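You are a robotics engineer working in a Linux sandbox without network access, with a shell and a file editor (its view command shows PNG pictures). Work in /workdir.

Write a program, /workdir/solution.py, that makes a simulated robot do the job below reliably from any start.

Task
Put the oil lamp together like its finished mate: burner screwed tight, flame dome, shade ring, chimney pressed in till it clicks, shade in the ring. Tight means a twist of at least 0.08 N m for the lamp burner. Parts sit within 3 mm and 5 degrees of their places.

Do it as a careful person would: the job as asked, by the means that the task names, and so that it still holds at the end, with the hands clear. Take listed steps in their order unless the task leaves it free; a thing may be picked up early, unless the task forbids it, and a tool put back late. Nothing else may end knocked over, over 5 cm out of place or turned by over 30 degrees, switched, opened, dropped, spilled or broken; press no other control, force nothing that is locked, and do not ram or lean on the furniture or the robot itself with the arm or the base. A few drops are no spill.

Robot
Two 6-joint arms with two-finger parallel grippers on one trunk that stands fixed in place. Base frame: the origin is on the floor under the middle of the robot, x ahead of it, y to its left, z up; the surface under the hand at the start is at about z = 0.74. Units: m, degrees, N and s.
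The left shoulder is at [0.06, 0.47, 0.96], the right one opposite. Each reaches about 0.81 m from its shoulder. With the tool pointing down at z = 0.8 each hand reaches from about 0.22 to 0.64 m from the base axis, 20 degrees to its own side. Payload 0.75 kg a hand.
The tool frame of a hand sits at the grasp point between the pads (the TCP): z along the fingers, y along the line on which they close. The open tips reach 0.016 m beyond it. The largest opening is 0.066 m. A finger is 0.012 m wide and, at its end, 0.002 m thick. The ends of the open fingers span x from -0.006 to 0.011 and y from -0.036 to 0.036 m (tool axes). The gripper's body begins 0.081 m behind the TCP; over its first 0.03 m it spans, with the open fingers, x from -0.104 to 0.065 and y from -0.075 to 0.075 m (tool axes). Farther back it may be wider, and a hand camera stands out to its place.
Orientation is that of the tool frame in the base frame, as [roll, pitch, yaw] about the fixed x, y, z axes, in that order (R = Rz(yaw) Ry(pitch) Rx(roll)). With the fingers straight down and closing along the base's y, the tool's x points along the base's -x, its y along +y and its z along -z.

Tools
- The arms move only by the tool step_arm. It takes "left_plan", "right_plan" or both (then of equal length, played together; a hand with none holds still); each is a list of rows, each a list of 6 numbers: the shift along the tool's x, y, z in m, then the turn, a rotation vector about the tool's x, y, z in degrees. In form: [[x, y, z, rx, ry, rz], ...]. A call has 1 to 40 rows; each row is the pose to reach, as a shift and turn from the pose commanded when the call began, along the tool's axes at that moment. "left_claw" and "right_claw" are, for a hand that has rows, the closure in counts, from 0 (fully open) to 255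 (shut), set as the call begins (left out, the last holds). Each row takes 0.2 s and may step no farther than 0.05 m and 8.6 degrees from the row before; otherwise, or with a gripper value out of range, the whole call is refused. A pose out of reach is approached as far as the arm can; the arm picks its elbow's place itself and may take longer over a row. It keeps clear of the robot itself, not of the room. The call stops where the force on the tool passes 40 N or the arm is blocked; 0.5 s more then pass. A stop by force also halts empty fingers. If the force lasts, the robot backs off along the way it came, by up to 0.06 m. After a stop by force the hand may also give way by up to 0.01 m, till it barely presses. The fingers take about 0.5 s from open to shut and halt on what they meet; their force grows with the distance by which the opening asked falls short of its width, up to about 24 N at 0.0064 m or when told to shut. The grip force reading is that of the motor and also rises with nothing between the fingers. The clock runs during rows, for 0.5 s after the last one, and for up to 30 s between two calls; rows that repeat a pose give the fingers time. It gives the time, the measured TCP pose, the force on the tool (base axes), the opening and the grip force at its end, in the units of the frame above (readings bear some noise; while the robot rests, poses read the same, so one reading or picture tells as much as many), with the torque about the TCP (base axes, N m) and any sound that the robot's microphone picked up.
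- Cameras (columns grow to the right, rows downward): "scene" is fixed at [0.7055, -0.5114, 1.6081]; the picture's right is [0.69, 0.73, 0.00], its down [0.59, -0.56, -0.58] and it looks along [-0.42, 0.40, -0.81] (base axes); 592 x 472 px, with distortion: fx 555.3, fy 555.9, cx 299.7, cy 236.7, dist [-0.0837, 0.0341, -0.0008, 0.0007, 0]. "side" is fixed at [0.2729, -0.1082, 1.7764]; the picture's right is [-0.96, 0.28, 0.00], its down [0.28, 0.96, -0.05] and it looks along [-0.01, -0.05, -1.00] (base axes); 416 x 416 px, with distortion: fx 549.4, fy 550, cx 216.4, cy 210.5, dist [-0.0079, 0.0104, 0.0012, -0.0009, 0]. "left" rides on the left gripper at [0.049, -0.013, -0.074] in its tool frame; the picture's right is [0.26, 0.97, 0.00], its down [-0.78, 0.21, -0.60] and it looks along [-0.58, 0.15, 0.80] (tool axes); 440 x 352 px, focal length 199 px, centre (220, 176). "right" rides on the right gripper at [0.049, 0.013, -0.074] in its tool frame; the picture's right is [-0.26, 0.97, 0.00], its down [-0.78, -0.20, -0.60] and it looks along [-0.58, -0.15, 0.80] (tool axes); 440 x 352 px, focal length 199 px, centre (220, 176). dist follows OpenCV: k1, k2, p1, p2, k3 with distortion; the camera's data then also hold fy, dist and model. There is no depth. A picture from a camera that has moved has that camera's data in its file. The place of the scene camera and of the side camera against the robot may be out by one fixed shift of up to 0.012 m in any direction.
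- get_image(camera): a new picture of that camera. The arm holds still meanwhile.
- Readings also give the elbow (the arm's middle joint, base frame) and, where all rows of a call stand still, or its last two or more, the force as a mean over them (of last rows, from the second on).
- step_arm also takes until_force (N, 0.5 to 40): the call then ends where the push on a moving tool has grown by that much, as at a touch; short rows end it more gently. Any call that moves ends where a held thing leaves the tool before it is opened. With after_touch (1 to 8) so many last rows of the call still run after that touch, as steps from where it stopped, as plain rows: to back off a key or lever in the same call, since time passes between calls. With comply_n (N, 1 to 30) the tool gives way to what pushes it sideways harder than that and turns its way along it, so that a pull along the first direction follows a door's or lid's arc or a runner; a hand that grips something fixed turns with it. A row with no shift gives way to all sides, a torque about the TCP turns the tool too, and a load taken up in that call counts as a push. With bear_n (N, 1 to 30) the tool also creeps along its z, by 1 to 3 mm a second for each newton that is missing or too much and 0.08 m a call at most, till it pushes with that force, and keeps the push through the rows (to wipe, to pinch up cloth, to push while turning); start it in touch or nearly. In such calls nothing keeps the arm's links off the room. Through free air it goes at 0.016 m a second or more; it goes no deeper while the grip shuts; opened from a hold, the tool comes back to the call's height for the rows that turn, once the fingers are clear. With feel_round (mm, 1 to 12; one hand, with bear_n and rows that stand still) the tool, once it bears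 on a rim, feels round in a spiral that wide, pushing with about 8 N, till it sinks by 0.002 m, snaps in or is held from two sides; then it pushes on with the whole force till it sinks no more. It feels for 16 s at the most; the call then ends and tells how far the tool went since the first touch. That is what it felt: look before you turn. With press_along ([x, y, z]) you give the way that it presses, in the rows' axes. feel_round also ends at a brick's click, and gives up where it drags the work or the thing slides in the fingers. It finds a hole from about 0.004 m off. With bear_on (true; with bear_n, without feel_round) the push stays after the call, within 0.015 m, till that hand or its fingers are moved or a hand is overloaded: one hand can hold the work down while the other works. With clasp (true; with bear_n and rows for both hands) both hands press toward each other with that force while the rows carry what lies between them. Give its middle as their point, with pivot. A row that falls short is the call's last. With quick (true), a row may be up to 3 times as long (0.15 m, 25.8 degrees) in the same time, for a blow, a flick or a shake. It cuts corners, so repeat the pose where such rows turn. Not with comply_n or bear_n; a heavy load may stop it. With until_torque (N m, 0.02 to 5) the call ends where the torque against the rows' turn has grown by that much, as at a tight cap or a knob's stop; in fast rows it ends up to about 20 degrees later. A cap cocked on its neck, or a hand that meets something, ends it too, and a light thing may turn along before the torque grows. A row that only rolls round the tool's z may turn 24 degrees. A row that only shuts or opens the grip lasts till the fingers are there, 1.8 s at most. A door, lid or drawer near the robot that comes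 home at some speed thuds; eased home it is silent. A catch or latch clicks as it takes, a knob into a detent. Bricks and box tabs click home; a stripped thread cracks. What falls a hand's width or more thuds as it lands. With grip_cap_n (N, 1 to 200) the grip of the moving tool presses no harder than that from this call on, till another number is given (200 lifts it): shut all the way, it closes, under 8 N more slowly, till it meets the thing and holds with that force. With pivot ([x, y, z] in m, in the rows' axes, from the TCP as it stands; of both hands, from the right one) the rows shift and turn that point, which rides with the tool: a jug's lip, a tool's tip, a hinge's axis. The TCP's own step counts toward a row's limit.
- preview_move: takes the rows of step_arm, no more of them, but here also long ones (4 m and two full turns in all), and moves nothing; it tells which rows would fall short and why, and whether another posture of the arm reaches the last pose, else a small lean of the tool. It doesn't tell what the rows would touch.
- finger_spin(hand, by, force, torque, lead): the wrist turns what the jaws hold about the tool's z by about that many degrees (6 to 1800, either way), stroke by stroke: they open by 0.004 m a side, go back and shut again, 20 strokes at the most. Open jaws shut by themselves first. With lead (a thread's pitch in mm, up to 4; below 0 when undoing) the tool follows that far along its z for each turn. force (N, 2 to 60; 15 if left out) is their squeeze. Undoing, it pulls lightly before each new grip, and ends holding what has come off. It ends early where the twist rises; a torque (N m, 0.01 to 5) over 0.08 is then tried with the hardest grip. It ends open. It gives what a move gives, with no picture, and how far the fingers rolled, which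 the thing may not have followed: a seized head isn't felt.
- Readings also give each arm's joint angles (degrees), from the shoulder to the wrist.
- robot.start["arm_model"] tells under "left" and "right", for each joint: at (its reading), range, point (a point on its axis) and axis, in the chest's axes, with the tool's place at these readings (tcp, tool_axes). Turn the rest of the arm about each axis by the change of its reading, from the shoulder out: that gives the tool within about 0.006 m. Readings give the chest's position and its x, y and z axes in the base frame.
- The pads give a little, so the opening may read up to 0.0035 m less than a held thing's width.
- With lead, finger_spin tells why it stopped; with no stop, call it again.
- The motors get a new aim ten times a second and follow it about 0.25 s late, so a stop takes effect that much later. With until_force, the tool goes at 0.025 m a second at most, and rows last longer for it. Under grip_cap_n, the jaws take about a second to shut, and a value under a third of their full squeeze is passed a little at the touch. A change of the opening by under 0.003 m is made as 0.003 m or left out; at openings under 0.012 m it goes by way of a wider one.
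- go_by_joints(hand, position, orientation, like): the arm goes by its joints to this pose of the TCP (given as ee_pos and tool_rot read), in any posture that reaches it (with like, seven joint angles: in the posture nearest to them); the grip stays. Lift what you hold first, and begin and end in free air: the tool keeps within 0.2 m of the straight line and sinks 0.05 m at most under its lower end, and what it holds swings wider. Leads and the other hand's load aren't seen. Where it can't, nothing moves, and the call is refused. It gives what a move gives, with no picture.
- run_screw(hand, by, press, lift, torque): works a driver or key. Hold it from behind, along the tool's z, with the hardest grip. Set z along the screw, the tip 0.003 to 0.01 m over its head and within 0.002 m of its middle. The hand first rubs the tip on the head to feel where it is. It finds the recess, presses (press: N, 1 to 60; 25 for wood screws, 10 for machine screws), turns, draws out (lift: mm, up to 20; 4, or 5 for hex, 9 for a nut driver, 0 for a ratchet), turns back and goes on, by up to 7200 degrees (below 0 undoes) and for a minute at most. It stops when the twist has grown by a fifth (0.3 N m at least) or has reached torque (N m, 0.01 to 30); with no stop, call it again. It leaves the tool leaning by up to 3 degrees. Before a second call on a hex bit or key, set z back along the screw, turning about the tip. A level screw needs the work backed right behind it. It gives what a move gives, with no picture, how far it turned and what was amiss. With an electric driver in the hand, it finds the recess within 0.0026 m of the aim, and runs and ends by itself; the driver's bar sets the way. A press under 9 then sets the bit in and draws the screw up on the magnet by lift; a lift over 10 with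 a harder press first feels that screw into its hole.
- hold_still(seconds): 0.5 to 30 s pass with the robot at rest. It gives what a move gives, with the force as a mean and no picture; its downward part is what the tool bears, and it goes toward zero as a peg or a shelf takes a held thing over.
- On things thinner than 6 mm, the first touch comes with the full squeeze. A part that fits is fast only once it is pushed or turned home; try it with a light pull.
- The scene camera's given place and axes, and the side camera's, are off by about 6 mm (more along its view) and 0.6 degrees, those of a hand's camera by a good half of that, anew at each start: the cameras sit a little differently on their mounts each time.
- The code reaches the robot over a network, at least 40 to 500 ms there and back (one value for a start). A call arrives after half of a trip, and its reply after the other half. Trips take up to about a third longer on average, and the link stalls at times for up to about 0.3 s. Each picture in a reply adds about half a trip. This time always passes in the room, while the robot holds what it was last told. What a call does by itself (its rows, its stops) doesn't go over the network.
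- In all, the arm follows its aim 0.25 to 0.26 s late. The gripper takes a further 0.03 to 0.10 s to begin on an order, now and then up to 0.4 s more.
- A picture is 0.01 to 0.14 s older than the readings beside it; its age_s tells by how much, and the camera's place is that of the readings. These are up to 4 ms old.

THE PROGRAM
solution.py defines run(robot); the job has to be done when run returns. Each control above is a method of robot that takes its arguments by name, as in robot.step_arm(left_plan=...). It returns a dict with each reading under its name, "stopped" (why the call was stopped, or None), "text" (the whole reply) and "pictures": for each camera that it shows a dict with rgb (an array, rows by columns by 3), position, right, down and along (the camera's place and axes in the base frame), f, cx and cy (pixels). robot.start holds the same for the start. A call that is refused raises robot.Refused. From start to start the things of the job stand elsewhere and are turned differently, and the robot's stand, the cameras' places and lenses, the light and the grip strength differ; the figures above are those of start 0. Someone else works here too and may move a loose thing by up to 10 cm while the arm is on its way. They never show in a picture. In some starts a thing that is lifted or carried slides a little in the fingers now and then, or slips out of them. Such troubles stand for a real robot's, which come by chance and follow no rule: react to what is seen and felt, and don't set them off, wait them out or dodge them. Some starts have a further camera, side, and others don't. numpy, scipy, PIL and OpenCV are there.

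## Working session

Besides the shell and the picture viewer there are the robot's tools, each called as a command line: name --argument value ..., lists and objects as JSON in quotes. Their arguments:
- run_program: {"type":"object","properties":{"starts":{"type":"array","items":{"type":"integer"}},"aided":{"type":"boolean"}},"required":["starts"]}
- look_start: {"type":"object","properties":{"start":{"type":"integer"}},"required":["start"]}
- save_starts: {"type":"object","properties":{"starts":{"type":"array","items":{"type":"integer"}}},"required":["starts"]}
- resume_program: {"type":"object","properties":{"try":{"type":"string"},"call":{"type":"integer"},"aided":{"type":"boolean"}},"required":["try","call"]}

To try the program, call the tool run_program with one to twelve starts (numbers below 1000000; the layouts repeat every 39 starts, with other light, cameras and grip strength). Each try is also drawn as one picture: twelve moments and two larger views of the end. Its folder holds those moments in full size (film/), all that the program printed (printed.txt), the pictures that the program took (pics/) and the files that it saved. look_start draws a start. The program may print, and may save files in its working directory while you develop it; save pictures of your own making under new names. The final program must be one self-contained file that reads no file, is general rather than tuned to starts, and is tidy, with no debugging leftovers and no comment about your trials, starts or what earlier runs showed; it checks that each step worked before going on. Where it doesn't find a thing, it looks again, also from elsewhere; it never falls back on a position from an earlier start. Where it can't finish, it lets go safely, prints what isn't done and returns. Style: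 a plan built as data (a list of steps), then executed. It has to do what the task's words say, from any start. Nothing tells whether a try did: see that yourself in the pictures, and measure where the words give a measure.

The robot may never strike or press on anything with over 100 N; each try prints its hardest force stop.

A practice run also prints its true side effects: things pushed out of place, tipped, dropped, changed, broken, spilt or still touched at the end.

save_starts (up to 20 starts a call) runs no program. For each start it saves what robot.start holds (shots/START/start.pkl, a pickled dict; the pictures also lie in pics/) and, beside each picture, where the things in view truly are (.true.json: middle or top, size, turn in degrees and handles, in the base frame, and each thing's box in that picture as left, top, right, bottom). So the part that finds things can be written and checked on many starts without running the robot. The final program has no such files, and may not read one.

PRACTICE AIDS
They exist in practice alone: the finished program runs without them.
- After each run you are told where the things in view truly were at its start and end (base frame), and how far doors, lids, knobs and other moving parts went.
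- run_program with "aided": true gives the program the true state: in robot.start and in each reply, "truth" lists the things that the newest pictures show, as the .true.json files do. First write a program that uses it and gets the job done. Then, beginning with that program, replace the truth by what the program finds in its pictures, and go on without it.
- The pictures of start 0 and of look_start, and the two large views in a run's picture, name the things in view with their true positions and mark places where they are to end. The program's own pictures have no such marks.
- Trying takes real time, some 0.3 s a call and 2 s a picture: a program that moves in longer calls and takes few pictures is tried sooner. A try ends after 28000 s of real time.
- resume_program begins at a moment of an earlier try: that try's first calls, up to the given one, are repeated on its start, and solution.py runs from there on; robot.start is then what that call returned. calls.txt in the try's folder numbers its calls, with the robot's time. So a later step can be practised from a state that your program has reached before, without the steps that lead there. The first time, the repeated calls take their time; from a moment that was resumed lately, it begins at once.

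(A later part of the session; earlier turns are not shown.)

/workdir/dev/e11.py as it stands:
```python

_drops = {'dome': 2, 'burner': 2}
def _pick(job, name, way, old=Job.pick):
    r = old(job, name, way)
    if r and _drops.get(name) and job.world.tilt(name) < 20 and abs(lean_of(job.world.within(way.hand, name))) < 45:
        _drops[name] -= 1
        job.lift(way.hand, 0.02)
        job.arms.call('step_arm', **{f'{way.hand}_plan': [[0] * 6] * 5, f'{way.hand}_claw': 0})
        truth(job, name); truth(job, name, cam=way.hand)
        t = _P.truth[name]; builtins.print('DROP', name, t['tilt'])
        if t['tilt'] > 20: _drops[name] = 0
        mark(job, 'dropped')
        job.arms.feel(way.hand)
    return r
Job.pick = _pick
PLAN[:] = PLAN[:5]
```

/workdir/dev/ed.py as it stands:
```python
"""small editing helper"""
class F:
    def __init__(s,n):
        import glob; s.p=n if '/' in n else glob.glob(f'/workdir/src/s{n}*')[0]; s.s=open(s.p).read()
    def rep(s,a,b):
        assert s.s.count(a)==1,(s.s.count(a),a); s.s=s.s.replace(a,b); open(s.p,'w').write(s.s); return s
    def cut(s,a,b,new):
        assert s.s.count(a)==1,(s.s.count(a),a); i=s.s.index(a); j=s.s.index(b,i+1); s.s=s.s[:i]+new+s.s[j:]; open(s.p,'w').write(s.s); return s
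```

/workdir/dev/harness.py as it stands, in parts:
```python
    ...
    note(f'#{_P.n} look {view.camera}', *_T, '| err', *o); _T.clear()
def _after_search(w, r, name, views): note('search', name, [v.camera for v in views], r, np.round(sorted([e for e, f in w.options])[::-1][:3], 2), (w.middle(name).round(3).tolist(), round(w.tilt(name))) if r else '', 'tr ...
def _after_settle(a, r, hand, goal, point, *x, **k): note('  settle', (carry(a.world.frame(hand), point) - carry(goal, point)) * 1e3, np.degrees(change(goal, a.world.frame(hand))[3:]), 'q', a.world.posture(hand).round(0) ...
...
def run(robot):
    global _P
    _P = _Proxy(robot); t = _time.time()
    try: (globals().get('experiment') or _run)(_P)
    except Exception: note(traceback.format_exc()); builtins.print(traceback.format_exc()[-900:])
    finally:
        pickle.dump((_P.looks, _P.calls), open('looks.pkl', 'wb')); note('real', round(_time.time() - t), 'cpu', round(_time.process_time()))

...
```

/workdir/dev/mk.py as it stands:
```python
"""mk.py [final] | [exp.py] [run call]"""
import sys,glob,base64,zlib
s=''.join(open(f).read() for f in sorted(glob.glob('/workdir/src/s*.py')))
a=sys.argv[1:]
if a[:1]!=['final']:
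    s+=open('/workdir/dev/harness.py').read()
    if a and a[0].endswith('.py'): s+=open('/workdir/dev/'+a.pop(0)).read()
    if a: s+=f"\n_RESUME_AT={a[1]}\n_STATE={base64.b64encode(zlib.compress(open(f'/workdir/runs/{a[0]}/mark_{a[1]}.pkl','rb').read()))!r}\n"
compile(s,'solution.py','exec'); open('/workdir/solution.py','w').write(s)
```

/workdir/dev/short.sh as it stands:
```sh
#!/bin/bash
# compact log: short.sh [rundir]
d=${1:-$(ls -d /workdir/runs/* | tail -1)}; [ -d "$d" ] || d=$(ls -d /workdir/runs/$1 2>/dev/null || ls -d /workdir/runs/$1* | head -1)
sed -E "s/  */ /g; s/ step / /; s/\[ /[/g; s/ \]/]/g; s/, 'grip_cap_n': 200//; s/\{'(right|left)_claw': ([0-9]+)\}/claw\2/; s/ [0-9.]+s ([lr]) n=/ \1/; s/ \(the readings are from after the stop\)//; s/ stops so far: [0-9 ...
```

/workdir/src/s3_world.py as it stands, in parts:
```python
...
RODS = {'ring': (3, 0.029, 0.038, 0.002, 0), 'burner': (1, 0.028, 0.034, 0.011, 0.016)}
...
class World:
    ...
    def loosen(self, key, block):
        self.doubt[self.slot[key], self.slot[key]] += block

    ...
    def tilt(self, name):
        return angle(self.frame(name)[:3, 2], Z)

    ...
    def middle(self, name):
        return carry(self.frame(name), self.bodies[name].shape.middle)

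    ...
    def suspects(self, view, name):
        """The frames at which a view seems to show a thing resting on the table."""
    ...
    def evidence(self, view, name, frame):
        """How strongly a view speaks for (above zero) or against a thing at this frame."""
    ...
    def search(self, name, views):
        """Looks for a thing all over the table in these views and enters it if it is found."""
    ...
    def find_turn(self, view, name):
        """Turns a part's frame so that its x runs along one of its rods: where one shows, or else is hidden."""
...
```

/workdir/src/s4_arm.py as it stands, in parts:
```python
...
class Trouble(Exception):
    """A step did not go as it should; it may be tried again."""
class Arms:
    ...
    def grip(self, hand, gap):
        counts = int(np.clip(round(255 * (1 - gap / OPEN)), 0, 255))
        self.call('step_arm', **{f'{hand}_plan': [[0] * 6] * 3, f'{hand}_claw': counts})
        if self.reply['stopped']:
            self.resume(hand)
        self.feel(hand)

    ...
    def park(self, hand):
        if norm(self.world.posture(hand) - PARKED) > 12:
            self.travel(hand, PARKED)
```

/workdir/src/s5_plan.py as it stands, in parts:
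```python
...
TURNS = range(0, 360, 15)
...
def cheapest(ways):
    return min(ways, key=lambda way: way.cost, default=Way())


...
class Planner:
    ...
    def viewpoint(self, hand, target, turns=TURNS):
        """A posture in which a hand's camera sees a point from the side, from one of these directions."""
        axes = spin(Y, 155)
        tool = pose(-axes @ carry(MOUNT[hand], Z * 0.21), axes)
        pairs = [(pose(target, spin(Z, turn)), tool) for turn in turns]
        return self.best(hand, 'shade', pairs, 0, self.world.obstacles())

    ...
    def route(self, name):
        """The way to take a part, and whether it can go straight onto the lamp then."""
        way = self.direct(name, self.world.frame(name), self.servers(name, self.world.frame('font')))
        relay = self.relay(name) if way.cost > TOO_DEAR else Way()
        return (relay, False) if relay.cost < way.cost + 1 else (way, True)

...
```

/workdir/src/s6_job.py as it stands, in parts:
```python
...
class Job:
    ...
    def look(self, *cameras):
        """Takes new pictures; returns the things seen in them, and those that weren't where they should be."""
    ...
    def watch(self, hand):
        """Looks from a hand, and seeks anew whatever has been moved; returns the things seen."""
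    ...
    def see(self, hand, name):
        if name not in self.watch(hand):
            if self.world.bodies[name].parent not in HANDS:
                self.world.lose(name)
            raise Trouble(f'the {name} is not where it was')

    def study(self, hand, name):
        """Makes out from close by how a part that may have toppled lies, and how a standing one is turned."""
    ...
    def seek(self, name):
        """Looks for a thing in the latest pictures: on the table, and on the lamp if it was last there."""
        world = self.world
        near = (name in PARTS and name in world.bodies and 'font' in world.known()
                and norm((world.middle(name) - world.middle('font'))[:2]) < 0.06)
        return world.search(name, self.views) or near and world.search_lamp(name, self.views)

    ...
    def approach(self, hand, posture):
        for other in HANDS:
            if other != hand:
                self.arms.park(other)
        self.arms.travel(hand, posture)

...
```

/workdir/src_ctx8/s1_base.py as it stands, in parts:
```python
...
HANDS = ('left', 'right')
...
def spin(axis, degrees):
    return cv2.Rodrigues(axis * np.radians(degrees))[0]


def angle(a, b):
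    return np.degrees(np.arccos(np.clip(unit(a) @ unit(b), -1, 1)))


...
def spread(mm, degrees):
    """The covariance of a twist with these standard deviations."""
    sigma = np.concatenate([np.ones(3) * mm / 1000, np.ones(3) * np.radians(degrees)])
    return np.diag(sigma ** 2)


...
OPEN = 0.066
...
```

```bash
cd /workdir/dev; cat > /tmp/p1.py <<'EOF'
from ed import F
f=F('3')
f.rep("TOPPLED = {'burner': [50, 115, 180], 'dome': [90, 180]}","TOPPLED = {'burner': [50, 115], 'dome': [90, 180]}")
f.rep('''    def search(self, name, views):
        """Looks for a thing all over the table in these views and enters it if it is found."""
        options = [(sum(self.evidence(view, name, frame) for view in views), frame)
                   for view in views for frame in self.suspects(view, name)]
''','''    def search(self, name, views, earlier=()):
        """Looks for a thing all over the table, in new views and earlier ones, and enters it if it is found."""
        options = [(sum(self.evidence(view, name, frame) for view in [*views, *earlier])
                    - 0.12 * (name in self.upset and frame[2, 2] < 0.9), frame)
                   for view in [*views, *earlier] for frame in self.suspects(view, name)]
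''')
f=F('6')
f.cut("    def study(self, hand, name):","    def seek(self, name):",'''    def study(self, name):
        """Makes out from several sides how a part lies that may have toppled."""
        arms, world, turns = self.arms, self.world, TURNS
        target = world.middle(name) + Z * 0.025
        world.lost.add(name)
        for hand in HANDS:
            arms.park(hand)
        self.look(*arms.cameras)
        earlier = []
        for _ in range(2):
            way = cheapest(self.planner.viewpoint(hand, target, turns) for hand in HANDS)
            if way.cost < np.inf:
                turns = [turn for turn in turns if angle(spin(Z, turn) @ X, way.frame[:3, 0]) > 55]
                earlier += self.views
                self.look_from(way)
        if not world.search(name, self.views, earlier):
            raise Trouble(f'the {name} is not where it was')
        if world.tilt(name) < 20:
            world.upset.discard(name)
        else:
            world.studied.add(name)

    def look_from(self, way):
        self.arms.grip(way.hand, OPEN)
        self.approach(way.hand, way.posture)
        self.watch(way.hand)

''')
f.rep('''        if name in {*RODS, *world.upset} - world.studied:
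            self.study(hand, name)
            return False
        self.see(hand, name)
''','''        self.see(hand, name)
        if name in RODS and name not in world.studied and world.tilt(name) < 20:
            world.find_turn(self.views[0], name)
            return False
''')
f.rep('''            way, straight = planner.route(name)
''','''            if name in world.upset - world.studied and hand is None:
                self.study(name)
            way, straight = planner.route(name)
''')
f.rep('''            self.arms.grip(way.hand, OPEN)
            self.approach(way.hand, way.posture)
            self.world.loosen(name, spread(1.5, 2))
            self.watch(way.hand)
''','''            self.world.loosen(name, spread(1.5, 2))
            self.look_from(way)
''')
f.rep('''        world.studied -= world.upset
        self.see(hand, name)
''','''        world.studied -= world.upset
        if name not in world.upset:
            self.see(hand, name)
''')
f=F('3')
f.rep('''axes=spin(Z, turns[score.argmax()])))''','''axes=spin(Z, turns[score.argmax()])))
        self.studied.add(name)''')
EOF
python3 /tmp/p1.py; tail -3 ../src/s3_world.py; cat t_plan.py
```

```text
        brass = np.where(clear, brass, 0.15).reshape(count, -1, 6).mean((0, 2))
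        self.spoke_score = score = sum(np.roll(brass, k) * 0.5 ** abs(k) for k in range(-15, 16)) / 3
        self.bodies[name] = replace(body, base=body.base @ pose(axes=spin(Z, turns[score.argmax()])))
"""plans every layout from the truth"""
from ld import *
globals().update(load('s1_base.py','s2_vision.py','s3_world.py','s4_arm.py','s5_plan.py'))
import tr
np.set_printoptions(linewidth=200,suppress=True,precision=2)
class R: pass
def setup(i):
    r=R(); r.start=tr.load(i); a=Arms(r); w=a.world; T=tr.truth(i)
    for h in HANDS: w.joints[h]=PARKED.copy()
    for n,t in TRUE.items():
        if t not in T: continue
        t=T[t]; c=np.array(t['centre'])
        if n=='chimney': w.put(n,None,resting(SHAPES[n],RESTS[n][0],c,HEAD[i]),ON_TABLE)
        else: w.put(n,None,pose([c[0],c[1],TABLE]),ON_TABLE)
    w.stood=[w.middle(n)[:2] for n in w.bodies]
    for c in a.cameras: w.joints={h:np.delete(r.start[h+'_joint angles'],2) for h in HANDS}; w.map_table(w.view(c,r.start['pictures'][c])); w.joints={h:PARKED.copy() for h in HANDS}
    if 'mate' in w.bodies:
        for part,kind in MATE_PARTS.items(): w.put(part,'mate',pose(Z*SEAT[kind]),spread(.5,.3))
    return a,w,Planner(w)
import os
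if os.path.exists('/workdir/out/head.pkl'): HEAD=pickle.load(open('/workdir/out/head.pkl','rb'))
else:
    import t_start; HEAD={}
    for i in range(39):
        st=tr.load(i); st,w,V=t_start.start(i,[c for c in('scene','side') if c in st['pictures']])
        HEAD[i]=heading_of(w.frame('chimney')[:3,2]) if w.search('chimney',V) else 0.0
    pickle.dump(HEAD,open('/workdir/out/head.pkl','wb'))
def lean(way): return round(lean_of(way.grasp))
for i in eval(sys.argv[1]):
    NAME='font'; t0=time.time(); a,w,p=setup(i); o=[]
    def move(n,way,shun=None):
        if way.cost==np.inf: o.append(f'{n[:2]}:STUCK'); return False
        put=p.onto_table(way.hand,n,way.grasp,p.places(way.hand,n,shun)); w.lay(n,put.frame,ON_TABLE)
        o.append(f'{n[:2]}>{way.hand[0]}{lean(way)}({way.cost:.1f}){w.middle(n)[:2]}'+('L' if w.tilt(n)>20 else '')); return True
    if p.font_should_move(): move('font',p.relay('font'))
    for n in('burner','dome','ring','chimney','shade'):
        NAME=n
        if n not in w.bodies: o.append(n+'?'); continue
        for k in range(4):
            way,straight=p.route(n)
            if way.cost==np.inf:
                b=p.blocker(n)
                if b is None or not move(b,p.relay(b,w.middle(b)),w.middle(b)): o.append(n+':STUCK'); break
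            elif straight: o.append(f'{n[:2]}:{way.hand[0]}{lean(way)}({way.cost:.1f})'); break
            else: move(n,way)
        w.put(n,'font',pose(Z*SEAT[n]),spread(1,1))
    print(i,' '.join(o),f'{time.time()-t0:.0f}s',flush=True)Traceback (most recent call last):
  File "/tmp/p1.py", line 1, in <module>
    from ed import F
ModuleNotFoundError: No module named 'ed'
```

```bash
cd /workdir/dev; PYTHONPATH=. python3 /tmp/p1.py; sed -i 's/RESTS\[n\]\[0\],c/RESTS[n][0],c/' t_plan.py; cd ..; python3 dev/mk.py e11.py; sed -n '/def fetch/,/no way to take/p' src/s6_job.py
```

```text
    def fetch(self, name):
        """Gets a part into a hand that can put it on the lamp, by way of other places if need be."""
        world, planner = self.world, self.planner
        for _ in range(9):
            self.need('font', name)
            hand = world.bodies[name].parent
            if hand in HANDS:
                way = planner.onto_lamp(hand, name, world.within(hand, name), world.frame('font'))
                if way.cost < np.inf:
                    return way
                self.set_down(hand, name)
                continue
            if name in world.upset - world.studied and hand is None:
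                self.study(name)
            way, straight = planner.route(name)
            if way.cost == np.inf:
                blocker = planner.blocker(name)
                if not blocker:
                    break
                self.move(blocker, world.middle(blocker))
            elif self.pick(name, way) and not straight:
                self.set_down(way.hand, name)
        raise Trouble(f'there is no way to take the {name}')
```

run_program --starts '[0,13,15,38,8,9]' --aided true

```text
start 0: the program ran to its end; ended at 94 s after 43 calls; force stops 0; side effects: nl burner on the floor; picture: runs/040_start0/film.png
truly, at the start (base frame, m): china lamp font middle [0.447, -0.204, 0.788], turned -74.0 degrees; flame dome middle [0.402, -0.116, 0.753], turned 82.0 degrees; shade ring middle [0.505, -0.012, 0.744], turned -53.0 degrees; lamp shade middle [0.465, -0.384, 0.774], turned -4.0 degrees; lamp burner middle [0.283, -0.115, 0.76], turned -24.0 degrees; lamp chimney middle [0.278, -0.407, 0.76], turned 40.0 degrees; cracked idler wheel middle [0.398, 0.245, 0.745], turned -90.0 degrees; new idler wheel middle [0.308, 0.25, 0.745], turned -90.0 degrees; green scrap tray middle [0.513, 0.225, 0.751], turned -90.0 degrees; finished oil lamp middle [0.698, -0.12, 0.851], turned -120.0 degrees; tent card middle [0.678, 0.0, 0.765], turned -90.0 degrees
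truly, at the end (base frame, m): china lamp font middle [0.447, -0.204, 0.788], turned -74.0 degrees; flame dome middle [0.402, -0.116, 0.753], turned 82.0 degrees; shade ring middle [0.505, -0.012, 0.744], turned -53.0 degrees; lamp shade middle [0.465, -0.384, 0.774], turned -4.0 degrees; lamp burner middle [0.019, -0.492, 0.019], turned -146.0 degrees; lamp chimney middle [0.278, -0.407, 0.76], turned 40.0 degrees; cracked idler wheel middle [0.398, 0.245, 0.745], turned -90.0 degrees; green scrap tray middle [0.513, 0.225, 0.751], turned -90.0 degrees; new idler wheel middle [0.308, 0.25, 0.745], turned -90.0 degrees; tent card middle [0.678, 0.0, 0.765], turned -90.0 degrees; finished oil lamp middle [0.698, -0.12, 0.851], turned -120.0 degrees; portable record player middle [0.428, 0.44, 0.796], turned -90.0 degrees
DROP burner 27
Trouble when I came to screw the burner tight: the burner is not between the fingers.
  File "solution.py", line 2088, in _attempt
    note('STEP', step.words); ok = old(job, step, troubled)
                                   ~~~^^^^^^^^^^^^^^^^^^^^^
  File "solution.py", line 1961, in attempt
    step.skill(self, step.part)
    ~~~~~~~~~~^^^^^^^^^^^^^^^^^
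  File "solution.py", line 1884, in screw_in
    hand = self.offer(name)
  File "solution.py", line 2041, in new
    r = old(self, *a, **k)
  File "solution.py", line 1782, in offer
    way = self.fetch(name)
  File "solution.py", line 1722, in fetch
    self.study(name)
    ~~~~~~~~~~^^^^^^
  File "solution.py", line 1538, in study
    if not world.search(name, self.views, earlier):
           ~~~~~~~~~~~~^^^^^^^^^^^^^^^^^^^^^^^^^^^
  File "solution.py", line 2042, in new
    if after: after(self, r, *a, **k)
              ~~~~~^^^^^^^^^^^^^^^^^^
TypeError: _after_search() takes 4 positional arguments but 5 were given

start 13: the program ran to its end; ended at 92 s after 40 calls; force stops 0; side effects: none; picture: runs/040_start13/film.png
truly, at the start (base frame, m): china lamp font middle [0.441, -0.18, 0.788], turned 97.0 degrees; flame dome middle [0.448, -0.293, 0.753], turned 102.0 degrees; shade ring middle [0.585, -0.031, 0.744], turned 108.0 degrees; lamp shade middle [0.464, -0.432, 0.774], turned 125.0 degrees; lamp burner middle [0.451, -0.055, 0.76], turned -106.0 degrees; lamp chimney middle [0.622, -0.323, 0.76], turned -176.0 degrees; new idler wheel middle [0.358, 0.2, 0.745], turned -90.0 degrees; cracked idler wheel middle [0.448, 0.195, 0.745], turned -90.0 degrees; green scrap tray middle [0.563, 0.175, 0.751], turned -90.0 degrees; finished oil lamp middle [0.748, -0.17, 0.851], turned -120.0 degrees
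truly, at the end (base frame, m): china lamp font middle [0.441, -0.18, 0.788], turned 97.0 degrees; flame dome middle [0.448, -0.293, 0.753], turned 102.0 degrees; shade ring middle [0.585, -0.031, 0.744], turned 108.0 degrees; lamp shade middle [0.464, -0.432, 0.774], turned 125.0 degrees; lamp burner middle [0.468, -0.039, 0.764], turned -92.0 degrees; lamp chimney middle [0.622, -0.323, 0.76], turned -176.0 degrees; new idler wheel middle [0.358, 0.2, 0.745], turned -90.0 degrees; cracked idler wheel middle [0.448, 0.195, 0.745], turned -90.0 degrees; green scrap tray middle [0.563, 0.175, 0.751], turned -90.0 degrees; tent card middle [0.728, -0.05, 0.765], turned -90.0 degrees; portable record player middle [0.478, 0.39, 0.796], turned -90.0 degrees; finished oil lamp middle [0.748, -0.17, 0.851], turned -120.0 degrees
DROP burner 50
Trouble when I came to screw the burner tight: the burner is not between the fingers.
  File "solution.py", line 2088, in _attempt
    note('STEP', step.words); ok = old(job, step, troubled)
                                   ~~~^^^^^^^^^^^^^^^^^^^^^
  File "solution.py", line 1961, in attempt
    step.skill(self, step.part)
    ~~~~~~~~~~^^^^^^^^^^^^^^^^^
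  File "solution.py", line 1884, in screw_in
    hand = self.offer(name)
  File "solution.py", line 2041, in new
    r = old(self, *a, **k)
  File "solution.py", line 1782, in offer
    way = self.fetch(name)
  File "solution.py", line 1722, in fetch
    self.study(name)
    ~~~~~~~~~~^^^^^^
  File "solution.py", line 1538, in study
    if not world.search(name, self.views, earlier):
           ~~~~~~~~~~~~^^^^^^^^^^^^^^^^^^^^^^^^^^^
  File "solution.py", line 2042, in new
    if after: after(self, r, *a, **k)
              ~~~~~^^^^^^^^^^^^^^^^^^
TypeError: _after_search() takes 4 positional arguments but 5 were given

start 15: the program ran to its end; ended at 106 s after 42 calls; force stops 0; side effects: none; picture: runs/040_start15/film.png
truly, at the start (base frame, m): china lamp font middle [0.398, -0.087, 0.788], turned 80.0 degrees; flame dome middle [0.203, -0.233, 0.753], turned -118.0 degrees; shade ring middle [0.487, 0.078, 0.744], turned -90.0 degrees; lamp shade middle [0.466, -0.297, 0.774], turned 66.0 degrees; lamp burner middle [0.357, 0.13, 0.76], turned -128.0 degrees; lamp chimney middle [0.26, -0.122, 0.76], turned -74.0 degrees; finished oil lamp middle [0.648, -0.02, 0.851], turned -120.0 degrees; cracked idler wheel middle [0.348, 0.345, 0.745], turned -90.0 degrees; new idler wheel middle [0.258, 0.35, 0.745], turned -90.0 degrees; green scrap tray middle [0.463, 0.325, 0.751], turned -90.0 degrees; tent card middle [0.628, 0.1, 0.765], turned -90.0 degrees
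truly, at the end (base frame, m): china lamp font middle [0.398, -0.087, 0.788], turned 80.0 degrees; flame dome middle [0.203, -0.233, 0.753], turned -118.0 degrees; shade ring middle [0.487, 0.078, 0.744], turned -90.0 degrees; lamp shade middle [0.466, -0.297, 0.774], turned 66.0 degrees; lamp burner middle [0.355, 0.158, 0.759], turned 157.0 degrees; lamp chimney middle [0.26, -0.122, 0.76], turned -74.0 degrees; cracked idler wheel middle [0.348, 0.345, 0.745], turned -90.0 degrees; new idler wheel middle [0.258, 0.35, 0.745], turned -90.0 degrees; green scrap tray middle [0.463, 0.325, 0.751], turned -90.0 degrees; portable record player middle [0.378, 0.54, 0.796], turned -90.0 degrees; tent card middle [0.628, 0.1, 0.765], turned -90.0 degrees; finished oil lamp middle [0.648, -0.02, 0.851], turned -120.0 degrees
DROP burner 50
Trouble when I came to screw the burner tight: the burner is not between the fingers.
  File "solution.py", line 2088, in _attempt
    note('STEP', step.words); ok = old(job, step, troubled)
                                   ~~~^^^^^^^^^^^^^^^^^^^^^
  File "solution.py", line 1961, in attempt
    step.skill(self, step.part)
    ~~~~~~~~~~^^^^^^^^^^^^^^^^^
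  File "solution.py", line 1884, in screw_in
    hand = self.offer(name)
  File "solution.py", line 2041, in new
    r = old(self, *a, **k)
  File "solution.py", line 1782, in offer
    way = self.fetch(name)
  File "solution.py", line 1722, in fetch
    self.study(name)
    ~~~~~~~~~~^^^^^^
  File "solution.py", line 1538, in study
    if not world.search(name, self.views, earlier):
           ~~~~~~~~~~~~^^^^^^^^^^^^^^^^^^^^^^^^^^^
  File "solution.py", line 2042, in new
    if after: after(self, r, *a, **k)
              ~~~~~^^^^^^^^^^^^^^^^^^
TypeError: _after_search() takes 4 positional arguments but 5 were given

start 38: the program ran to its end; ended at 102 s after 40 calls; force stops 0; side effects: none; picture: runs/040_start38/film.png
truly, at the start (base frame, m): china lamp font middle [0.446, -0.187, 0.788], turned -150.0 degrees; flame dome middle [0.448, -0.082, 0.753], turned -99.0 degrees; shade ring middle [0.397, 0.09, 0.744], turned 150.0 degrees; lamp shade middle [0.283, -0.376, 0.774], turned 71.0 degrees; lamp burner middle [0.365, -0.044, 0.76], turned -9.0 degrees; lamp chimney middle [0.304, -0.21, 0.76], turned 155.0 degrees; cracked idler wheel middle [0.398, 0.245, 0.745], turned -90.0 degrees; new idler wheel middle [0.308, 0.25, 0.745], turned -90.0 degrees; green scrap tray middle [0.513, 0.225, 0.751], turned -90.0 degrees; finished oil lamp middle [0.698, -0.12, 0.851], turned -120.0 degrees; tent card middle [0.678, 0.0, 0.765], turned -90.0 degrees
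truly, at the end (base frame, m): china lamp font middle [0.446, -0.187, 0.788], turned -150.0 degrees; flame dome middle [0.448, -0.082, 0.753], turned -99.0 degrees; shade ring middle [0.397, 0.09, 0.744], turned 150.0 degrees; lamp shade middle [0.283, -0.376, 0.774], turned 71.0 degrees; lamp burner middle [0.381, -0.067, 0.76], turned -64.0 degrees; lamp chimney middle [0.304, -0.21, 0.76], turned 155.0 degrees; portable record player middle [0.428, 0.44, 0.796], turned -90.0 degrees; turntable platter middle [0.368, 0.668, 0.76], turned -90.0 degrees; new idler wheel middle [0.308, 0.25, 0.745], turned -90.0 degrees; finished oil lamp middle [0.698, -0.12, 0.851], turned -120.0 degrees; tent card middle [0.678, 0.0, 0.765], turned -90.0 degrees; cracked idler wheel middle [0.398, 0.245, 0.745], turned -90.0 degrees; green scrap tray middle [0.513, 0.225, 0.751], turned -90.0 degrees
DROP burner 0
Trouble when I came to screw the burner tight: the burner is not between the fingers.
  File "solution.py", line 2088, in _attempt
    note('STEP', step.words); ok = old(job, step, troubled)
                                   ~~~^^^^^^^^^^^^^^^^^^^^^
  File "solution.py", line 1961, in attempt
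    step.skill(self, step.part)
    ~~~~~~~~~~^^^^^^^^^^^^^^^^^
  File "solution.py", line 1884, in screw_in
    hand = self.offer(name)
  File "solution.py", line 2041, in new
    r = old(self, *a, **k)
  File "solution.py", line 1782, in offer
    way = self.fetch(name)
  File "solution.py", line 1722, in fetch
    self.study(name)
    ~~~~~~~~~~^^^^^^
  File "solution.py", line 1538, in study
    if not world.search(name, self.views, earlier):
           ~~~~~~~~~~~~^^^^^^^^^^^^^^^^^^^^^^^^^^^
  File "solution.py", line 2042, in new
    if after: after(self, r, *a, **k)
              ~~~~~^^^^^^^^^^^^^^^^^^
TypeError: _after_search() takes 4 positional arguments but 5 were given

start 8: the program ran to its end; ended at 98 s after 45 calls; force stops 0; side effects: none; picture: runs/040_start8/film.png
truly, at the start (base frame, m): china lamp font middle [0.276, -0.07, 0.788], turned -52.0 degrees; flame dome middle [0.296, -0.169, 0.753], turned -91.0 degrees; shade ring middle [0.43, 0.066, 0.744], turned 109.0 degrees; lamp shade middle [0.297, -0.321, 0.774], turned 139.0 degrees; lamp burner middle [0.424, -0.197, 0.76], turned -24.0 degrees; lamp chimney middle [0.416, -0.089, 0.76], turned 38.0 degrees; cracked idler wheel middle [0.348, 0.295, 0.745], turned -90.0 degrees; green scrap tray middle [0.463, 0.275, 0.751], turned -90.0 degrees; new idler wheel middle [0.258, 0.3, 0.745], turned -90.0 degrees; finished oil lamp middle [0.648, -0.07, 0.851], turned -120.0 degrees; tent card middle [0.628, 0.05, 0.765], turned -90.0 degrees
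truly, at the end (base frame, m): china lamp font middle [0.276, -0.07, 0.788], turned -52.0 degrees; flame dome middle [0.296, -0.169, 0.753], turned -91.0 degrees; shade ring middle [0.43, 0.066, 0.744], turned 109.0 degrees; lamp shade middle [0.297, -0.321, 0.774], turned 139.0 degrees; lamp burner middle [0.425, -0.196, 0.76], turned -24.0 degrees; lamp chimney middle [0.44, -0.113, 0.76], turned -40.0 degrees; portable record player middle [0.378, 0.49, 0.796], turned -90.0 degrees; new idler wheel middle [0.258, 0.3, 0.745], turned -90.0 degrees; finished oil lamp middle [0.648, -0.07, 0.851], turned -120.0 degrees; cracked idler wheel middle [0.348, 0.295, 0.745], turned -90.0 degrees; turntable platter middle [0.318, 0.718, 0.76], turned -90.0 degrees; tent card middle [0.628, 0.05, 0.765], turned -90.0 degrees; green scrap tray middle [0.463, 0.275, 0.751], turned -90.0 degrees
DROP burner 0
Trouble when I came to screw the burner tight: the burner is not between the fingers.
  File "solution.py", line 2088, in _attempt
    note('STEP', step.words); ok = old(job, step, troubled)
                                   ~~~^^^^^^^^^^^^^^^^^^^^^
  File "solution.py", line 1961, in attempt
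    step.skill(self, step.part)
    ~~~~~~~~~~^^^^^^^^^^^^^^^^^
  File "solution.py", line 1884, in screw_in
    hand = self.offer(name)
  File "solution.py", line 2041, in new
    r = old(self, *a, **k)
  File "solution.py", line 1782, in offer
    way = self.fetch(name)
  File "solution.py", line 1722, in fetch
    self.study(name)
    ~~~~~~~~~~^^^^^^
  File "solution.py", line 1538, in study
    if not world.search(name, self.views, earlier):
           ~~~~~~~~~~~~^^^^^^^^^^^^^^^^^^^^^^^^^^^
  File "solution.py", line 2042, in new
    if after: after(self, r, *a, **k)
              ~~~~~^^^^^^^^^^^^^^^^^^
TypeError: _after_search() takes 4 positional arguments but 5 were given

start 9: the program ran to its end; ended at 88 s after 40 calls; force stops 0; side effects: none; picture: runs/040_start9/film.png
truly, at the start (base frame, m): china lamp font middle [0.35, -0.1, 0.788], turned 177.0 degrees; flame dome middle [0.479, -0.103, 0.753], turned -128.0 degrees; shade ring middle [0.335, 0.163, 0.744], turned 79.0 degrees; lamp shade middle [0.385, -0.251, 0.774], turned -143.0 degrees; lamp burner middle [0.354, 0.039, 0.76], turned 48.0 degrees; lamp chimney middle [0.518, -0.189, 0.76], turned 23.0 degrees; finished oil lamp middle [0.648, 0.03, 0.851], turned -120.0 degrees; new idler wheel middle [0.258, 0.4, 0.745], turned -90.0 degrees; cracked idler wheel middle [0.348, 0.395, 0.745], turned -90.0 degrees
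truly, at the end (base frame, m): china lamp font middle [0.35, -0.1, 0.788], turned 177.0 degrees; flame dome middle [0.479, -0.103, 0.753], turned -128.0 degrees; shade ring middle [0.335, 0.163, 0.744], turned 79.0 degrees; lamp shade middle [0.385, -0.251, 0.774], turned -143.0 degrees; lamp burner middle [0.316, 0.07, 0.761], turned 42.0 degrees; lamp chimney middle [0.518, -0.189, 0.76], turned 23.0 degrees; cracked idler wheel middle [0.348, 0.395, 0.745], turned -90.0 degrees; new idler wheel middle [0.258, 0.4, 0.745], turned -90.0 degrees; green scrap tray middle [0.463, 0.375, 0.751], turned -90.0 degrees; tent card middle [0.628, 0.15, 0.765], turned -90.0 degrees; finished oil lamp middle [0.648, 0.03, 0.851], turned -120.0 degrees
DROP burner 115
Trouble when I came to screw the burner tight: the burner is not between the fingers.
  File "solution.py", line 2088, in _attempt
    note('STEP', step.words); ok = old(job, step, troubled)
                                   ~~~^^^^^^^^^^^^^^^^^^^^^
  File "solution.py", line 1961, in attempt
    step.skill(self, step.part)
    ~~~~~~~~~~^^^^^^^^^^^^^^^^^
  File "solution.py", line 1884, in screw_in
    hand = self.offer(name)
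  File "solution.py", line 2041, in new
    r = old(self, *a, **k)
  File "solution.py", line 1782, in offer
    way = self.fetch(name)
  File "solution.py", line 1722, in fetch
    self.study(name)
    ~~~~~~~~~~^^^^^^
  File "solution.py", line 1538, in study
    if not world.search(name, self.views, earlier):
           ~~~~~~~~~~~~^^^^^^^^^^^^^^^^^^^^^^^^^^^
  File "solution.py", line 2042, in new
    if after: after(self, r, *a, **k)
              ~~~~~^^^^^^^^^^^^^^^^^^
TypeError: _after_search() takes 4 positional arguments but 5 were given
```

```bash
cd /workdir; sed -i 's/def _after_search(w, r, name, views):/def _after_search(w, r, name, views, earlier=()):/; s/\[v.camera for v in views\], r, np.round/[v.camera for v in [*views, *earlier]], r, np.round/; s/traceback.format_exc()\[-900:\]/traceback.format_exc()[-300:]/' dev/harness.py; python3 dev/mk.py e11.py; dev/short.sh 040_start0 | tail -32 | cut -c1-200 | head -16
```

```text
#43 look left ri:0.94/1.0/0 ms:0.90/1.0/0 ma:0.95/1.0/1 do:0.94/0.4/0 | err do[4.7 -3.2 0.5] ri[4.7 -2.6 0.5]
Traceback (most recent call last):
 File "solution.py",line 2075,in run
 try: (globals().get('experiment') or _run)(_P)
 ~~~~~~~~~~~~~~~~~~~~~~~~~~~~~~~~~~~~~^^^^
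 File "solution.py",line 1996,in run
 if not job.attempt(step):
 ~~~~~~~~~~~^^^^^^
 File "solution.py",line 2088,in _attempt
 note('STEP',step.words); ok = old(job,step,troubled)
 ~~~^^^^^^^^^^^^^^^^^^^^^
 File "solution.py",line 1961,in attempt
 step.skill(self,step.part)
 ~~~~~~~~~~^^^^^^^^^^^^^^^^^
 File "solution.py",line 1884,in screw_in
 hand = self.offer(name)
```

run_program --starts '[13,15,38,8,9]' --aided true

```text
start 13: the program ran to its end; ended at 837 s after 327 calls; force stops 0; side effects: none; picture: runs/041_start13/film.png
truly, at the start (base frame, m): china lamp font middle [0.441, -0.18, 0.788], turned 97.0 degrees; flame dome middle [0.448, -0.293, 0.753], turned 102.0 degrees; shade ring middle [0.585, -0.031, 0.744], turned 108.0 degrees; lamp shade middle [0.464, -0.432, 0.774], turned 125.0 degrees; lamp burner middle [0.451, -0.055, 0.76], turned -106.0 degrees; lamp chimney middle [0.622, -0.323, 0.76], turned -176.0 degrees; new idler wheel middle [0.358, 0.2, 0.745], turned -90.0 degrees; cracked idler wheel middle [0.448, 0.195, 0.745], turned -90.0 degrees; green scrap tray middle [0.563, 0.175, 0.751], turned -90.0 degrees; finished oil lamp middle [0.748, -0.17, 0.851], turned -120.0 degrees
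truly, at the end (base frame, m): china lamp font middle [0.507, -0.226, 0.788], turned 85.0 degrees; flame dome middle [0.508, -0.226, 0.868], turned 112.0 degrees; shade ring middle [0.585, -0.031, 0.744], turned 108.0 degrees; lamp shade middle [0.464, -0.432, 0.774], turned 125.0 degrees; lamp burner middle [0.511, -0.23, 0.849], turned -47.0 degrees; lamp chimney middle [0.622, -0.323, 0.76], turned -176.0 degrees; finished oil lamp middle [0.748, -0.17, 0.851], turned -120.0 degrees; tent card middle [0.728, -0.05, 0.765], turned -90.0 degrees; portable record player middle [0.478, 0.39, 0.796], turned -90.0 degrees; new idler wheel middle [0.358, 0.2, 0.745], turned -90.0 degrees; green scrap tray middle [0.563, 0.175, 0.751], turned -90.0 degrees
DROP burner 50
Trouble when I came to screw the burner tight: the burner is not between the fingers.
Trouble when I came to screw the burner tight: the burner is not where it was.
DROP dome 0
Trouble when I came to set the flame dome on the burner: the dome is not between the fingers.
DROP dome 90
Trouble when I came to set the flame dome on the burner: the dome is not between the fingers.
Trouble when I came to set the flame dome on the burner: the dome is not where it was.
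The lamp is put together.

start 15: the program ran to its end; ended at 664 s after 260 calls; force stops 0; side effects: none; picture: runs/041_start15/film.png
truly, at the start (base frame, m): china lamp font middle [0.398, -0.087, 0.788], turned 80.0 degrees; flame dome middle [0.203, -0.233, 0.753], turned -118.0 degrees; shade ring middle [0.487, 0.078, 0.744], turned -90.0 degrees; lamp shade middle [0.466, -0.297, 0.774], turned 66.0 degrees; lamp burner middle [0.357, 0.13, 0.76], turned -128.0 degrees; lamp chimney middle [0.26, -0.122, 0.76], turned -74.0 degrees; finished oil lamp middle [0.648, -0.02, 0.851], turned -120.0 degrees; cracked idler wheel middle [0.348, 0.345, 0.745], turned -90.0 degrees; new idler wheel middle [0.258, 0.35, 0.745], turned -90.0 degrees; green scrap tray middle [0.463, 0.325, 0.751], turned -90.0 degrees; tent card middle [0.628, 0.1, 0.765], turned -90.0 degrees
truly, at the end (base frame, m): china lamp font middle [0.393, -0.089, 0.788], turned 79.0 degrees; flame dome middle [0.393, -0.088, 0.868], turned 167.0 degrees; shade ring middle [0.487, 0.078, 0.744], turned -90.0 degrees; lamp shade middle [0.466, -0.297, 0.774], turned 66.0 degrees; lamp burner middle [0.388, -0.091, 0.849], turned -149.0 degrees; lamp chimney middle [0.26, -0.122, 0.76], turned -74.0 degrees; finished oil lamp middle [0.648, -0.02, 0.851], turned -120.0 degrees; portable record player middle [0.378, 0.54, 0.796], turned -90.0 degrees; new idler wheel middle [0.258, 0.35, 0.745], turned -90.0 degrees; cracked idler wheel middle [0.348, 0.345, 0.745], turned -90.0 degrees; tent card middle [0.628, 0.1, 0.765], turned -90.0 degrees; green scrap tray middle [0.463, 0.325, 0.751], turned -90.0 degrees; turntable platter middle [0.318, 0.768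, 0.76], turned -90.0 degrees
DROP burner 50
Trouble when I came to screw the burner tight: the burner is not between the fingers.
DROP dome 0
Trouble when I came to set the flame dome on the burner: the dome is not between the fingers.
Trouble when I came to set the flame dome on the burner: a straight move leaves the reach of the arm.
DROP dome 0
Trouble when I came to set the flame dome on the burner: the dome is not between the fingers.
The lamp is put together.

start 38: the program ran to its end; ended at 817 s after 297 calls; force stops 0; side effects: none; picture: runs/041_start38/film.png
truly, at the start (base frame, m): china lamp font middle [0.446, -0.187, 0.788], turned -150.0 degrees; flame dome middle [0.448, -0.082, 0.753], turned -99.0 degrees; shade ring middle [0.397, 0.09, 0.744], turned 150.0 degrees; lamp shade middle [0.283, -0.376, 0.774], turned 71.0 degrees; lamp burner middle [0.365, -0.044, 0.76], turned -9.0 degrees; lamp chimney middle [0.304, -0.21, 0.76], turned 155.0 degrees; cracked idler wheel middle [0.398, 0.245, 0.745], turned -90.0 degrees; new idler wheel middle [0.308, 0.25, 0.745], turned -90.0 degrees; green scrap tray middle [0.513, 0.225, 0.751], turned -90.0 degrees; finished oil lamp middle [0.698, -0.12, 0.851], turned -120.0 degrees; tent card middle [0.678, 0.0, 0.765], turned -90.0 degrees
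truly, at the end (base frame, m): china lamp font middle [0.454, -0.186, 0.788], turned -151.0 degrees; flame dome middle [0.454, -0.185, 0.868], turned -57.0 degrees; shade ring middle [0.397, 0.09, 0.744], turned 150.0 degrees; lamp shade middle [0.283, -0.376, 0.774], turned 71.0 degrees; lamp burner middle [0.451, -0.19, 0.849], turned -121.0 degrees; lamp chimney middle [0.304, -0.21, 0.76], turned 155.0 degrees; finished oil lamp middle [0.698, -0.12, 0.851], turned -120.0 degrees; portable record player middle [0.428, 0.44, 0.796], turned -90.0 degrees; tent card middle [0.678, 0.0, 0.765], turned -90.0 degrees; new idler wheel middle [0.308, 0.25, 0.745], turned -90.0 degrees; cracked idler wheel middle [0.398, 0.245, 0.745], turned -90.0 degrees; green scrap tray middle [0.513, 0.225, 0.751], turned -90.0 degrees
DROP burner 50
Trouble when I came to screw the burner tight: the burner is not between the fingers.
Trouble when I came to screw the burner tight: the burner is not where it was.
DROP dome 1
Trouble when I came to set the flame dome on the burner: the dome is not between the fingers.
DROP dome 0
Trouble when I came to set the flame dome on the burner: the dome is not between the fingers.
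The lamp is put together.

start 8: the program ran to its end; ended at 477 s after 221 calls; force stops 0; side effects: none; picture: runs/041_start8/film.png
truly, at the start (base frame, m): china lamp font middle [0.276, -0.07, 0.788], turned -52.0 degrees; flame dome middle [0.296, -0.169, 0.753], turned -91.0 degrees; shade ring middle [0.43, 0.066, 0.744], turned 109.0 degrees; lamp shade middle [0.297, -0.321, 0.774], turned 139.0 degrees; lamp burner middle [0.424, -0.197, 0.76], turned -24.0 degrees; lamp chimney middle [0.416, -0.089, 0.76], turned 38.0 degrees; cracked idler wheel middle [0.348, 0.295, 0.745], turned -90.0 degrees; green scrap tray middle [0.463, 0.275, 0.751], turned -90.0 degrees; new idler wheel middle [0.258, 0.3, 0.745], turned -90.0 degrees; finished oil lamp middle [0.648, -0.07, 0.851], turned -120.0 degrees; tent card middle [0.628, 0.05, 0.765], turned -90.0 degrees
truly, at the end (base frame, m): china lamp font middle [0.274, -0.076, 0.788], turned -47.0 degrees; flame dome middle [0.274, -0.076, 0.868], turned -14.0 degrees; shade ring middle [0.43, 0.066, 0.744], turned 109.0 degrees; lamp shade middle [0.386, -0.36, 0.774], turned 139.0 degrees; lamp burner middle [0.269, -0.075, 0.849], turned 173.0 degrees; lamp chimney middle [0.442, -0.112, 0.759], turned -41.0 degrees; portable record player middle [0.378, 0.49, 0.796], turned -90.0 degrees; new idler wheel middle [0.258, 0.3, 0.745], turned -90.0 degrees; cracked idler wheel middle [0.348, 0.295, 0.745], turned -90.0 degrees; turntable platter middle [0.318, 0.718, 0.76], turned -90.0 degrees; finished oil lamp middle [0.648, -0.07, 0.851], turned -120.0 degrees; tent card middle [0.628, 0.05, 0.765], turned -90.0 degrees; green scrap tray middle [0.463, 0.275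, 0.751], turned -90.0 degrees
DROP burner 50
Trouble when I came to screw the burner tight: the burner is not between the fingers.
DROP dome 90
Trouble when I came to set the flame dome on the burner: the dome is not between the fingers.
The lamp is put together.

start 9: the program ran to its end; ended at 625 s after 278 calls; force stops 1, the hardest at 40 N; side effects: none; picture: runs/041_start9/film.png
truly, at the start (base frame, m): china lamp font middle [0.35, -0.1, 0.788], turned 177.0 degrees; flame dome middle [0.479, -0.103, 0.753], turned -128.0 degrees; shade ring middle [0.335, 0.163, 0.744], turned 79.0 degrees; lamp shade middle [0.385, -0.251, 0.774], turned -143.0 degrees; lamp burner middle [0.354, 0.039, 0.76], turned 48.0 degrees; lamp chimney middle [0.518, -0.189, 0.76], turned 23.0 degrees; finished oil lamp middle [0.648, 0.03, 0.851], turned -120.0 degrees; new idler wheel middle [0.258, 0.4, 0.745], turned -90.0 degrees; cracked idler wheel middle [0.348, 0.395, 0.745], turned -90.0 degrees
truly, at the end (base frame, m): china lamp font middle [0.358, -0.108, 0.788], turned 172.0 degrees; flame dome middle [0.358, -0.108, 0.868], turned -33.0 degrees; shade ring middle [0.335, 0.163, 0.744], turned 79.0 degrees; lamp shade middle [0.385, -0.251, 0.774], turned -143.0 degrees; lamp burner middle [0.356, -0.104, 0.849], turned 114.0 degrees; lamp chimney middle [0.487, -0.191, 0.76], turned 174.0 degrees; new idler wheel middle [0.258, 0.4, 0.745], turned -90.0 degrees; cracked idler wheel middle [0.348, 0.395, 0.745], turned -90.0 degrees; finished oil lamp middle [0.648, 0.03, 0.851], turned -120.0 degrees; green scrap tray middle [0.463, 0.375, 0.751], turned -90.0 degrees; tent card middle [0.628, 0.15, 0.765], turned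 -90.0 degrees
DROP burner 0
Trouble when I came to screw the burner tight: the burner is not between the fingers.
DROP burner 0
Trouble when I came to screw the burner tight: the burner is not between the fingers.
DROP dome 90
Trouble when I came to set the flame dome on the burner: the dome is not between the fingers.
Trouble when I came to set the flame dome on the burner: the dome has turned in the fingers.
The lamp is put together.
```

```bash
cd /workdir; for r in 041_start13 041_start9; do echo == $r; dev/short.sh $r | grep -E '>> (pick|set_down|move|sink)|truth|MARK|search |PRINT|stopped' | awk '/MARK dropped/{f=1} f' | grep -v 'torque' | cut -c1-190 | uniq; done
```

```text
== 041_start13
MARK dropped 28
PRINT Trouble when I came to screw the burner tight: the burner is not between the fingers.
search burner ['right'] True [0.33 0.09 0.06] ([0.473,-0.066,0.76],49) true tilt 50 [(0.33,50),(0.09,115),(0.06,115),(0.06,50),(0.0,115),(-0.05,115)]
search burner ['right','scene','side','left'] True [1.84 1.84 1.84] ([0.474,-0.065,0.76],51) true tilt 50 [(1.84,50),(1.84,50),(1.84,50),(1.83,50),(1.32,50),(1.3,50)]
>> pick burner ('right',4.38,51,[44.0,57.0,41.0,-0.0,82.0,64.0])
search burner ['right','scene','side'] False [0.09 -0.02 -0.04] true tilt 50 [(0.09,115),(-0.02,115),(-0.04,50),(-0.1,50),(-0.12,50),(-0.12,50)]
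PRINT Trouble when I came to screw the burner tight: the burner is not where it was.
search burner ['right'] True [0.11 0.1 0.09] ([0.474,-0.058,0.756],118) true tilt 50 [(0.11,115),(0.1,0),(0.09,115),(-0.02,50),(-0.03,50),(-0.06,115)]
search burner ['right','scene','side','left'] True [2.03 2.02 2.02] ([0.475,-0.056,0.76],50) true tilt 50 [(2.03,50),(2.02,50),(2.02,50),(1.25,50),(1.17,50),(1.07,115)]
>> pick burner ('right',4.47,65,[48.0,48.0,60.0,-12.0,62.0,49.0])
>> set_down right burner
search font ['right','scene','side'] True [1.35 1.35 1.34] ([0.505,-0.222,0.788],0) true tilt 0 
search burner ['right','scene','side','scene','side','left'] True [3.47 3.46 3.46] ([0.42,-0.039,0.76],0) true tilt 0 [(3.47,0),(3.46,0),(3.46,0),(3.45,0),(3.44,0),(2.55,50)]
>> pick burner ('right',0.68,0,[50.0,52.0,51.0,0.0,77.0,5.0])
>> pick burner ('right',0.49,0,[50.0,52.0,51.0,-0.0,77.0,-1.0])
MARK offered burner 120
>> sink right burner 0.005
MARK burner 170
>> pick dome ('right',1.2,20,[20.0,16.0,118.0,17.0,29.0,-39.0])
 truth dome [440. -284. 753.] yaw 102.0 tilt 0 ;
MARK dropped 188
PRINT Trouble when I came to set the flame dome on the burner: the dome is not between the fingers.
search dome ['right'] True [0.21 0.06 0.04] ([0.437,-0.288,0.753],0) true tilt 0 [(0.21,0),(0.06,90),(0.04,90),(-0.0,90),(-0.1,180)]
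search dome ['right','scene','side','right'] True [1.68 1.65 1.22] ([0.437,-0.288,0.753],0) true tilt 0 [(1.68,0),(1.65,0),(1.22,90),(1.19,180),(1.18,90),(1.15,90)]
>> pick dome ('right',1.04,20,[31.0,16.0,118.0,-20.0,30.0,47.0])
 truth dome [449. -289. 753.] yaw 53.0 tilt 90 ;
MARK dropped 215
PRINT Trouble when I came to set the flame dome on the burner: the dome is not between the fingers.
search dome ['right'] True [0.34 0.2 0.09] ([0.446,-0.293,0.752],90) true tilt 90 [(0.34,90),(0.2,0),(0.09,90),(0.04,180)]
search dome ['right','scene','side','right'] True [1.89 1.89 1.86] ([0.443,-0.29,0.752],90) true tilt 90 [(1.89,90),(1.89,90),(1.86,90),(1.82,90),(1.81,90),(1.8,90)]
>> pick dome ('right',4.42,60,[40.0,21.0,117.0,-52.0,39.0,-47.0])
PRINT Trouble when I came to set the flame dome on the burner: the dome is not where it was.
search dome ['right'] True [0.37 0.21 0.09] ([0.446,-0.293,0.752],90) true tilt 90 [(0.37,90),(0.21,90),(0.09,90)]
search dome ['right','scene','side','right'] True [1.88 1.86 1.86] ([0.443,-0.29,0.752],90) true tilt 90 [(1.88,90),(1.86,90),(1.86,90),(1.85,90),(1.83,90),(1.83,90)]
>> pick dome ('right',4.39,60,[39.0,21.0,119.0,-53.0,37.0,-49.0])
>> set_down right dome
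search dome ['right','scene','side','left'] True [2.24 2.24 2.24] ([0.449,-0.079,0.752],90) true tilt 90 [(2.24,90),(2.24,90),(2.24,90),(2.24,90),(2.0,90),(1.96,90)]
>> pick dome ('right',2.93,60,[49.0,34.0,92.0,-25.0,28.0,42.0])
>> set_down right dome
search dome ['right','scene','side','left'] True [1.86 1.86 1.86] ([0.421,-0.089,0.753],0) true tilt 0 [(1.86,0),(1.86,0),(1.86,0),(1.33,90),(1.33,180),(1.32,180)]
>> pick dome ('right',0.36,20,[49.0,31.0,92.0,-10.0,39.0,26.0])
MARK offered dome 322
>> sink right dome 0
MARK dome 327
PRINT The lamp is put together.
== 041_start9
MARK dropped 31
PRINT Trouble when I came to screw the burner tight: the burner is not between the fingers.
search burner ['right'] True [0.64 0.3 0.16] ([0.336,0.051,0.76],0) true tilt 0 [(0.64,0),(0.3,50),(0.16,50),(0.13,115),(0.08,50),(0.02,115)]
search burner ['left','scene','side','left','scene','side'] True [2.64 2.62 2.62] ([0.334,0.052,0.76],0) true tilt 0 [(2.64,0),(2.62,0),(2.62,0),(2.61,0),(2.6,0),(1.5,50)]
>> pick burner ('right',1.35,0,[62.0,63.0,31.0,0.0,87.0,2.0])
>> pick burner ('right',1.22,0,[62.0,63.0,30.0,-0.0,87.0,8.0])
 truth burner [337.8 54.4 760.] yaw 32.0 tilt 0 ;
MARK dropped 67
PRINT Trouble when I came to screw the burner tight: the burner is not between the fingers.
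search burner ['right'] True [0.63 0.34 0.22] ([0.335,0.054,0.76],0) true tilt 0 [(0.63,0),(0.34,50),(0.22,50),(0.13,50),(0.11,115),(0.08,115)]
search burner ['left','scene','side','left','scene','side'] True [2.67 2.67 2.67] ([0.334,0.053,0.76],0) true tilt 0 [(2.67,0),(2.67,0),(2.67,0),(2.66,0),(2.66,0),(1.4,50)]
>> pick burner ('right',1.4,0,[62.0,61.0,35.0,0.0,85.0,107.0])
>> pick burner ('right',1.55,0,[62.0,62.0,33.0,-0.0,86.0,74.0])
MARK offered burner 105
>> sink right burner 0.005
MARK burner 156
>> pick dome ('right',0.63,10,[38.0,46.0,63.0,10.0,68.0,-70.0])
 truth dome [485. -118. 753.] yaw -139.0 tilt 90 ;
MARK dropped 173
PRINT Trouble when I came to set the flame dome on the burner: the dome is not between the fingers.
search dome ['right'] True [0.53 0.17 0.14] ([0.481,-0.118,0.752],90) true tilt 90 [(0.53,90),(0.17,90),(0.14,90),(0.12,90),(0.02,90)]
search chimney ['left','scene','side'] True [0.61 0.61 0.6] ([0.484,-0.192,0.761],97) true tilt 97 
search dome ['right','scene','side','left','scene','side'] True [2.67 2.65 2.65] ([0.483,-0.117,0.752],90) true tilt 90 [(2.67,90),(2.65,90),(2.65,90),(2.64,90),(2.54,90),(2.28,90)]
>> pick dome ('right',9.56,90,[41.0,49.0,59.0,-0.0,73.0,-92.0])
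>> set_down right dome
search dome ['right','scene','side','right'] True [1.83 1.82 1.82] ([0.571,-0.298,0.752],90) true tilt 90 [(1.83,90),(1.82,90),(1.82,90),(1.82,90),(1.7,90),(1.66,90)]
>> pick dome ('right',3.34,60,[13.0,33.0,94.0,31.0,31.0,-56.0])
>> set_down right dome
search dome ['right','scene','side','right'] True [1.9 1.89 1.89] ([0.574,-0.309,0.754],0) true tilt 0 [(1.9,0),(1.89,0),(1.89,0),(1.59,90),(1.57,180),(1.55,180)]
>> pick dome ('right',0.51,20,[18.0,33.0,89.0,-1.0,39.0,4.0])
MARK offered dome 263
>> sink right dome 0
PRINT Trouble when I came to set the flame dome on the burner: the dome has turned in the fingers.
MARK offered dome 273
>> sink right dome 0
MARK dome 278
PRINT The lamp is put together.
```

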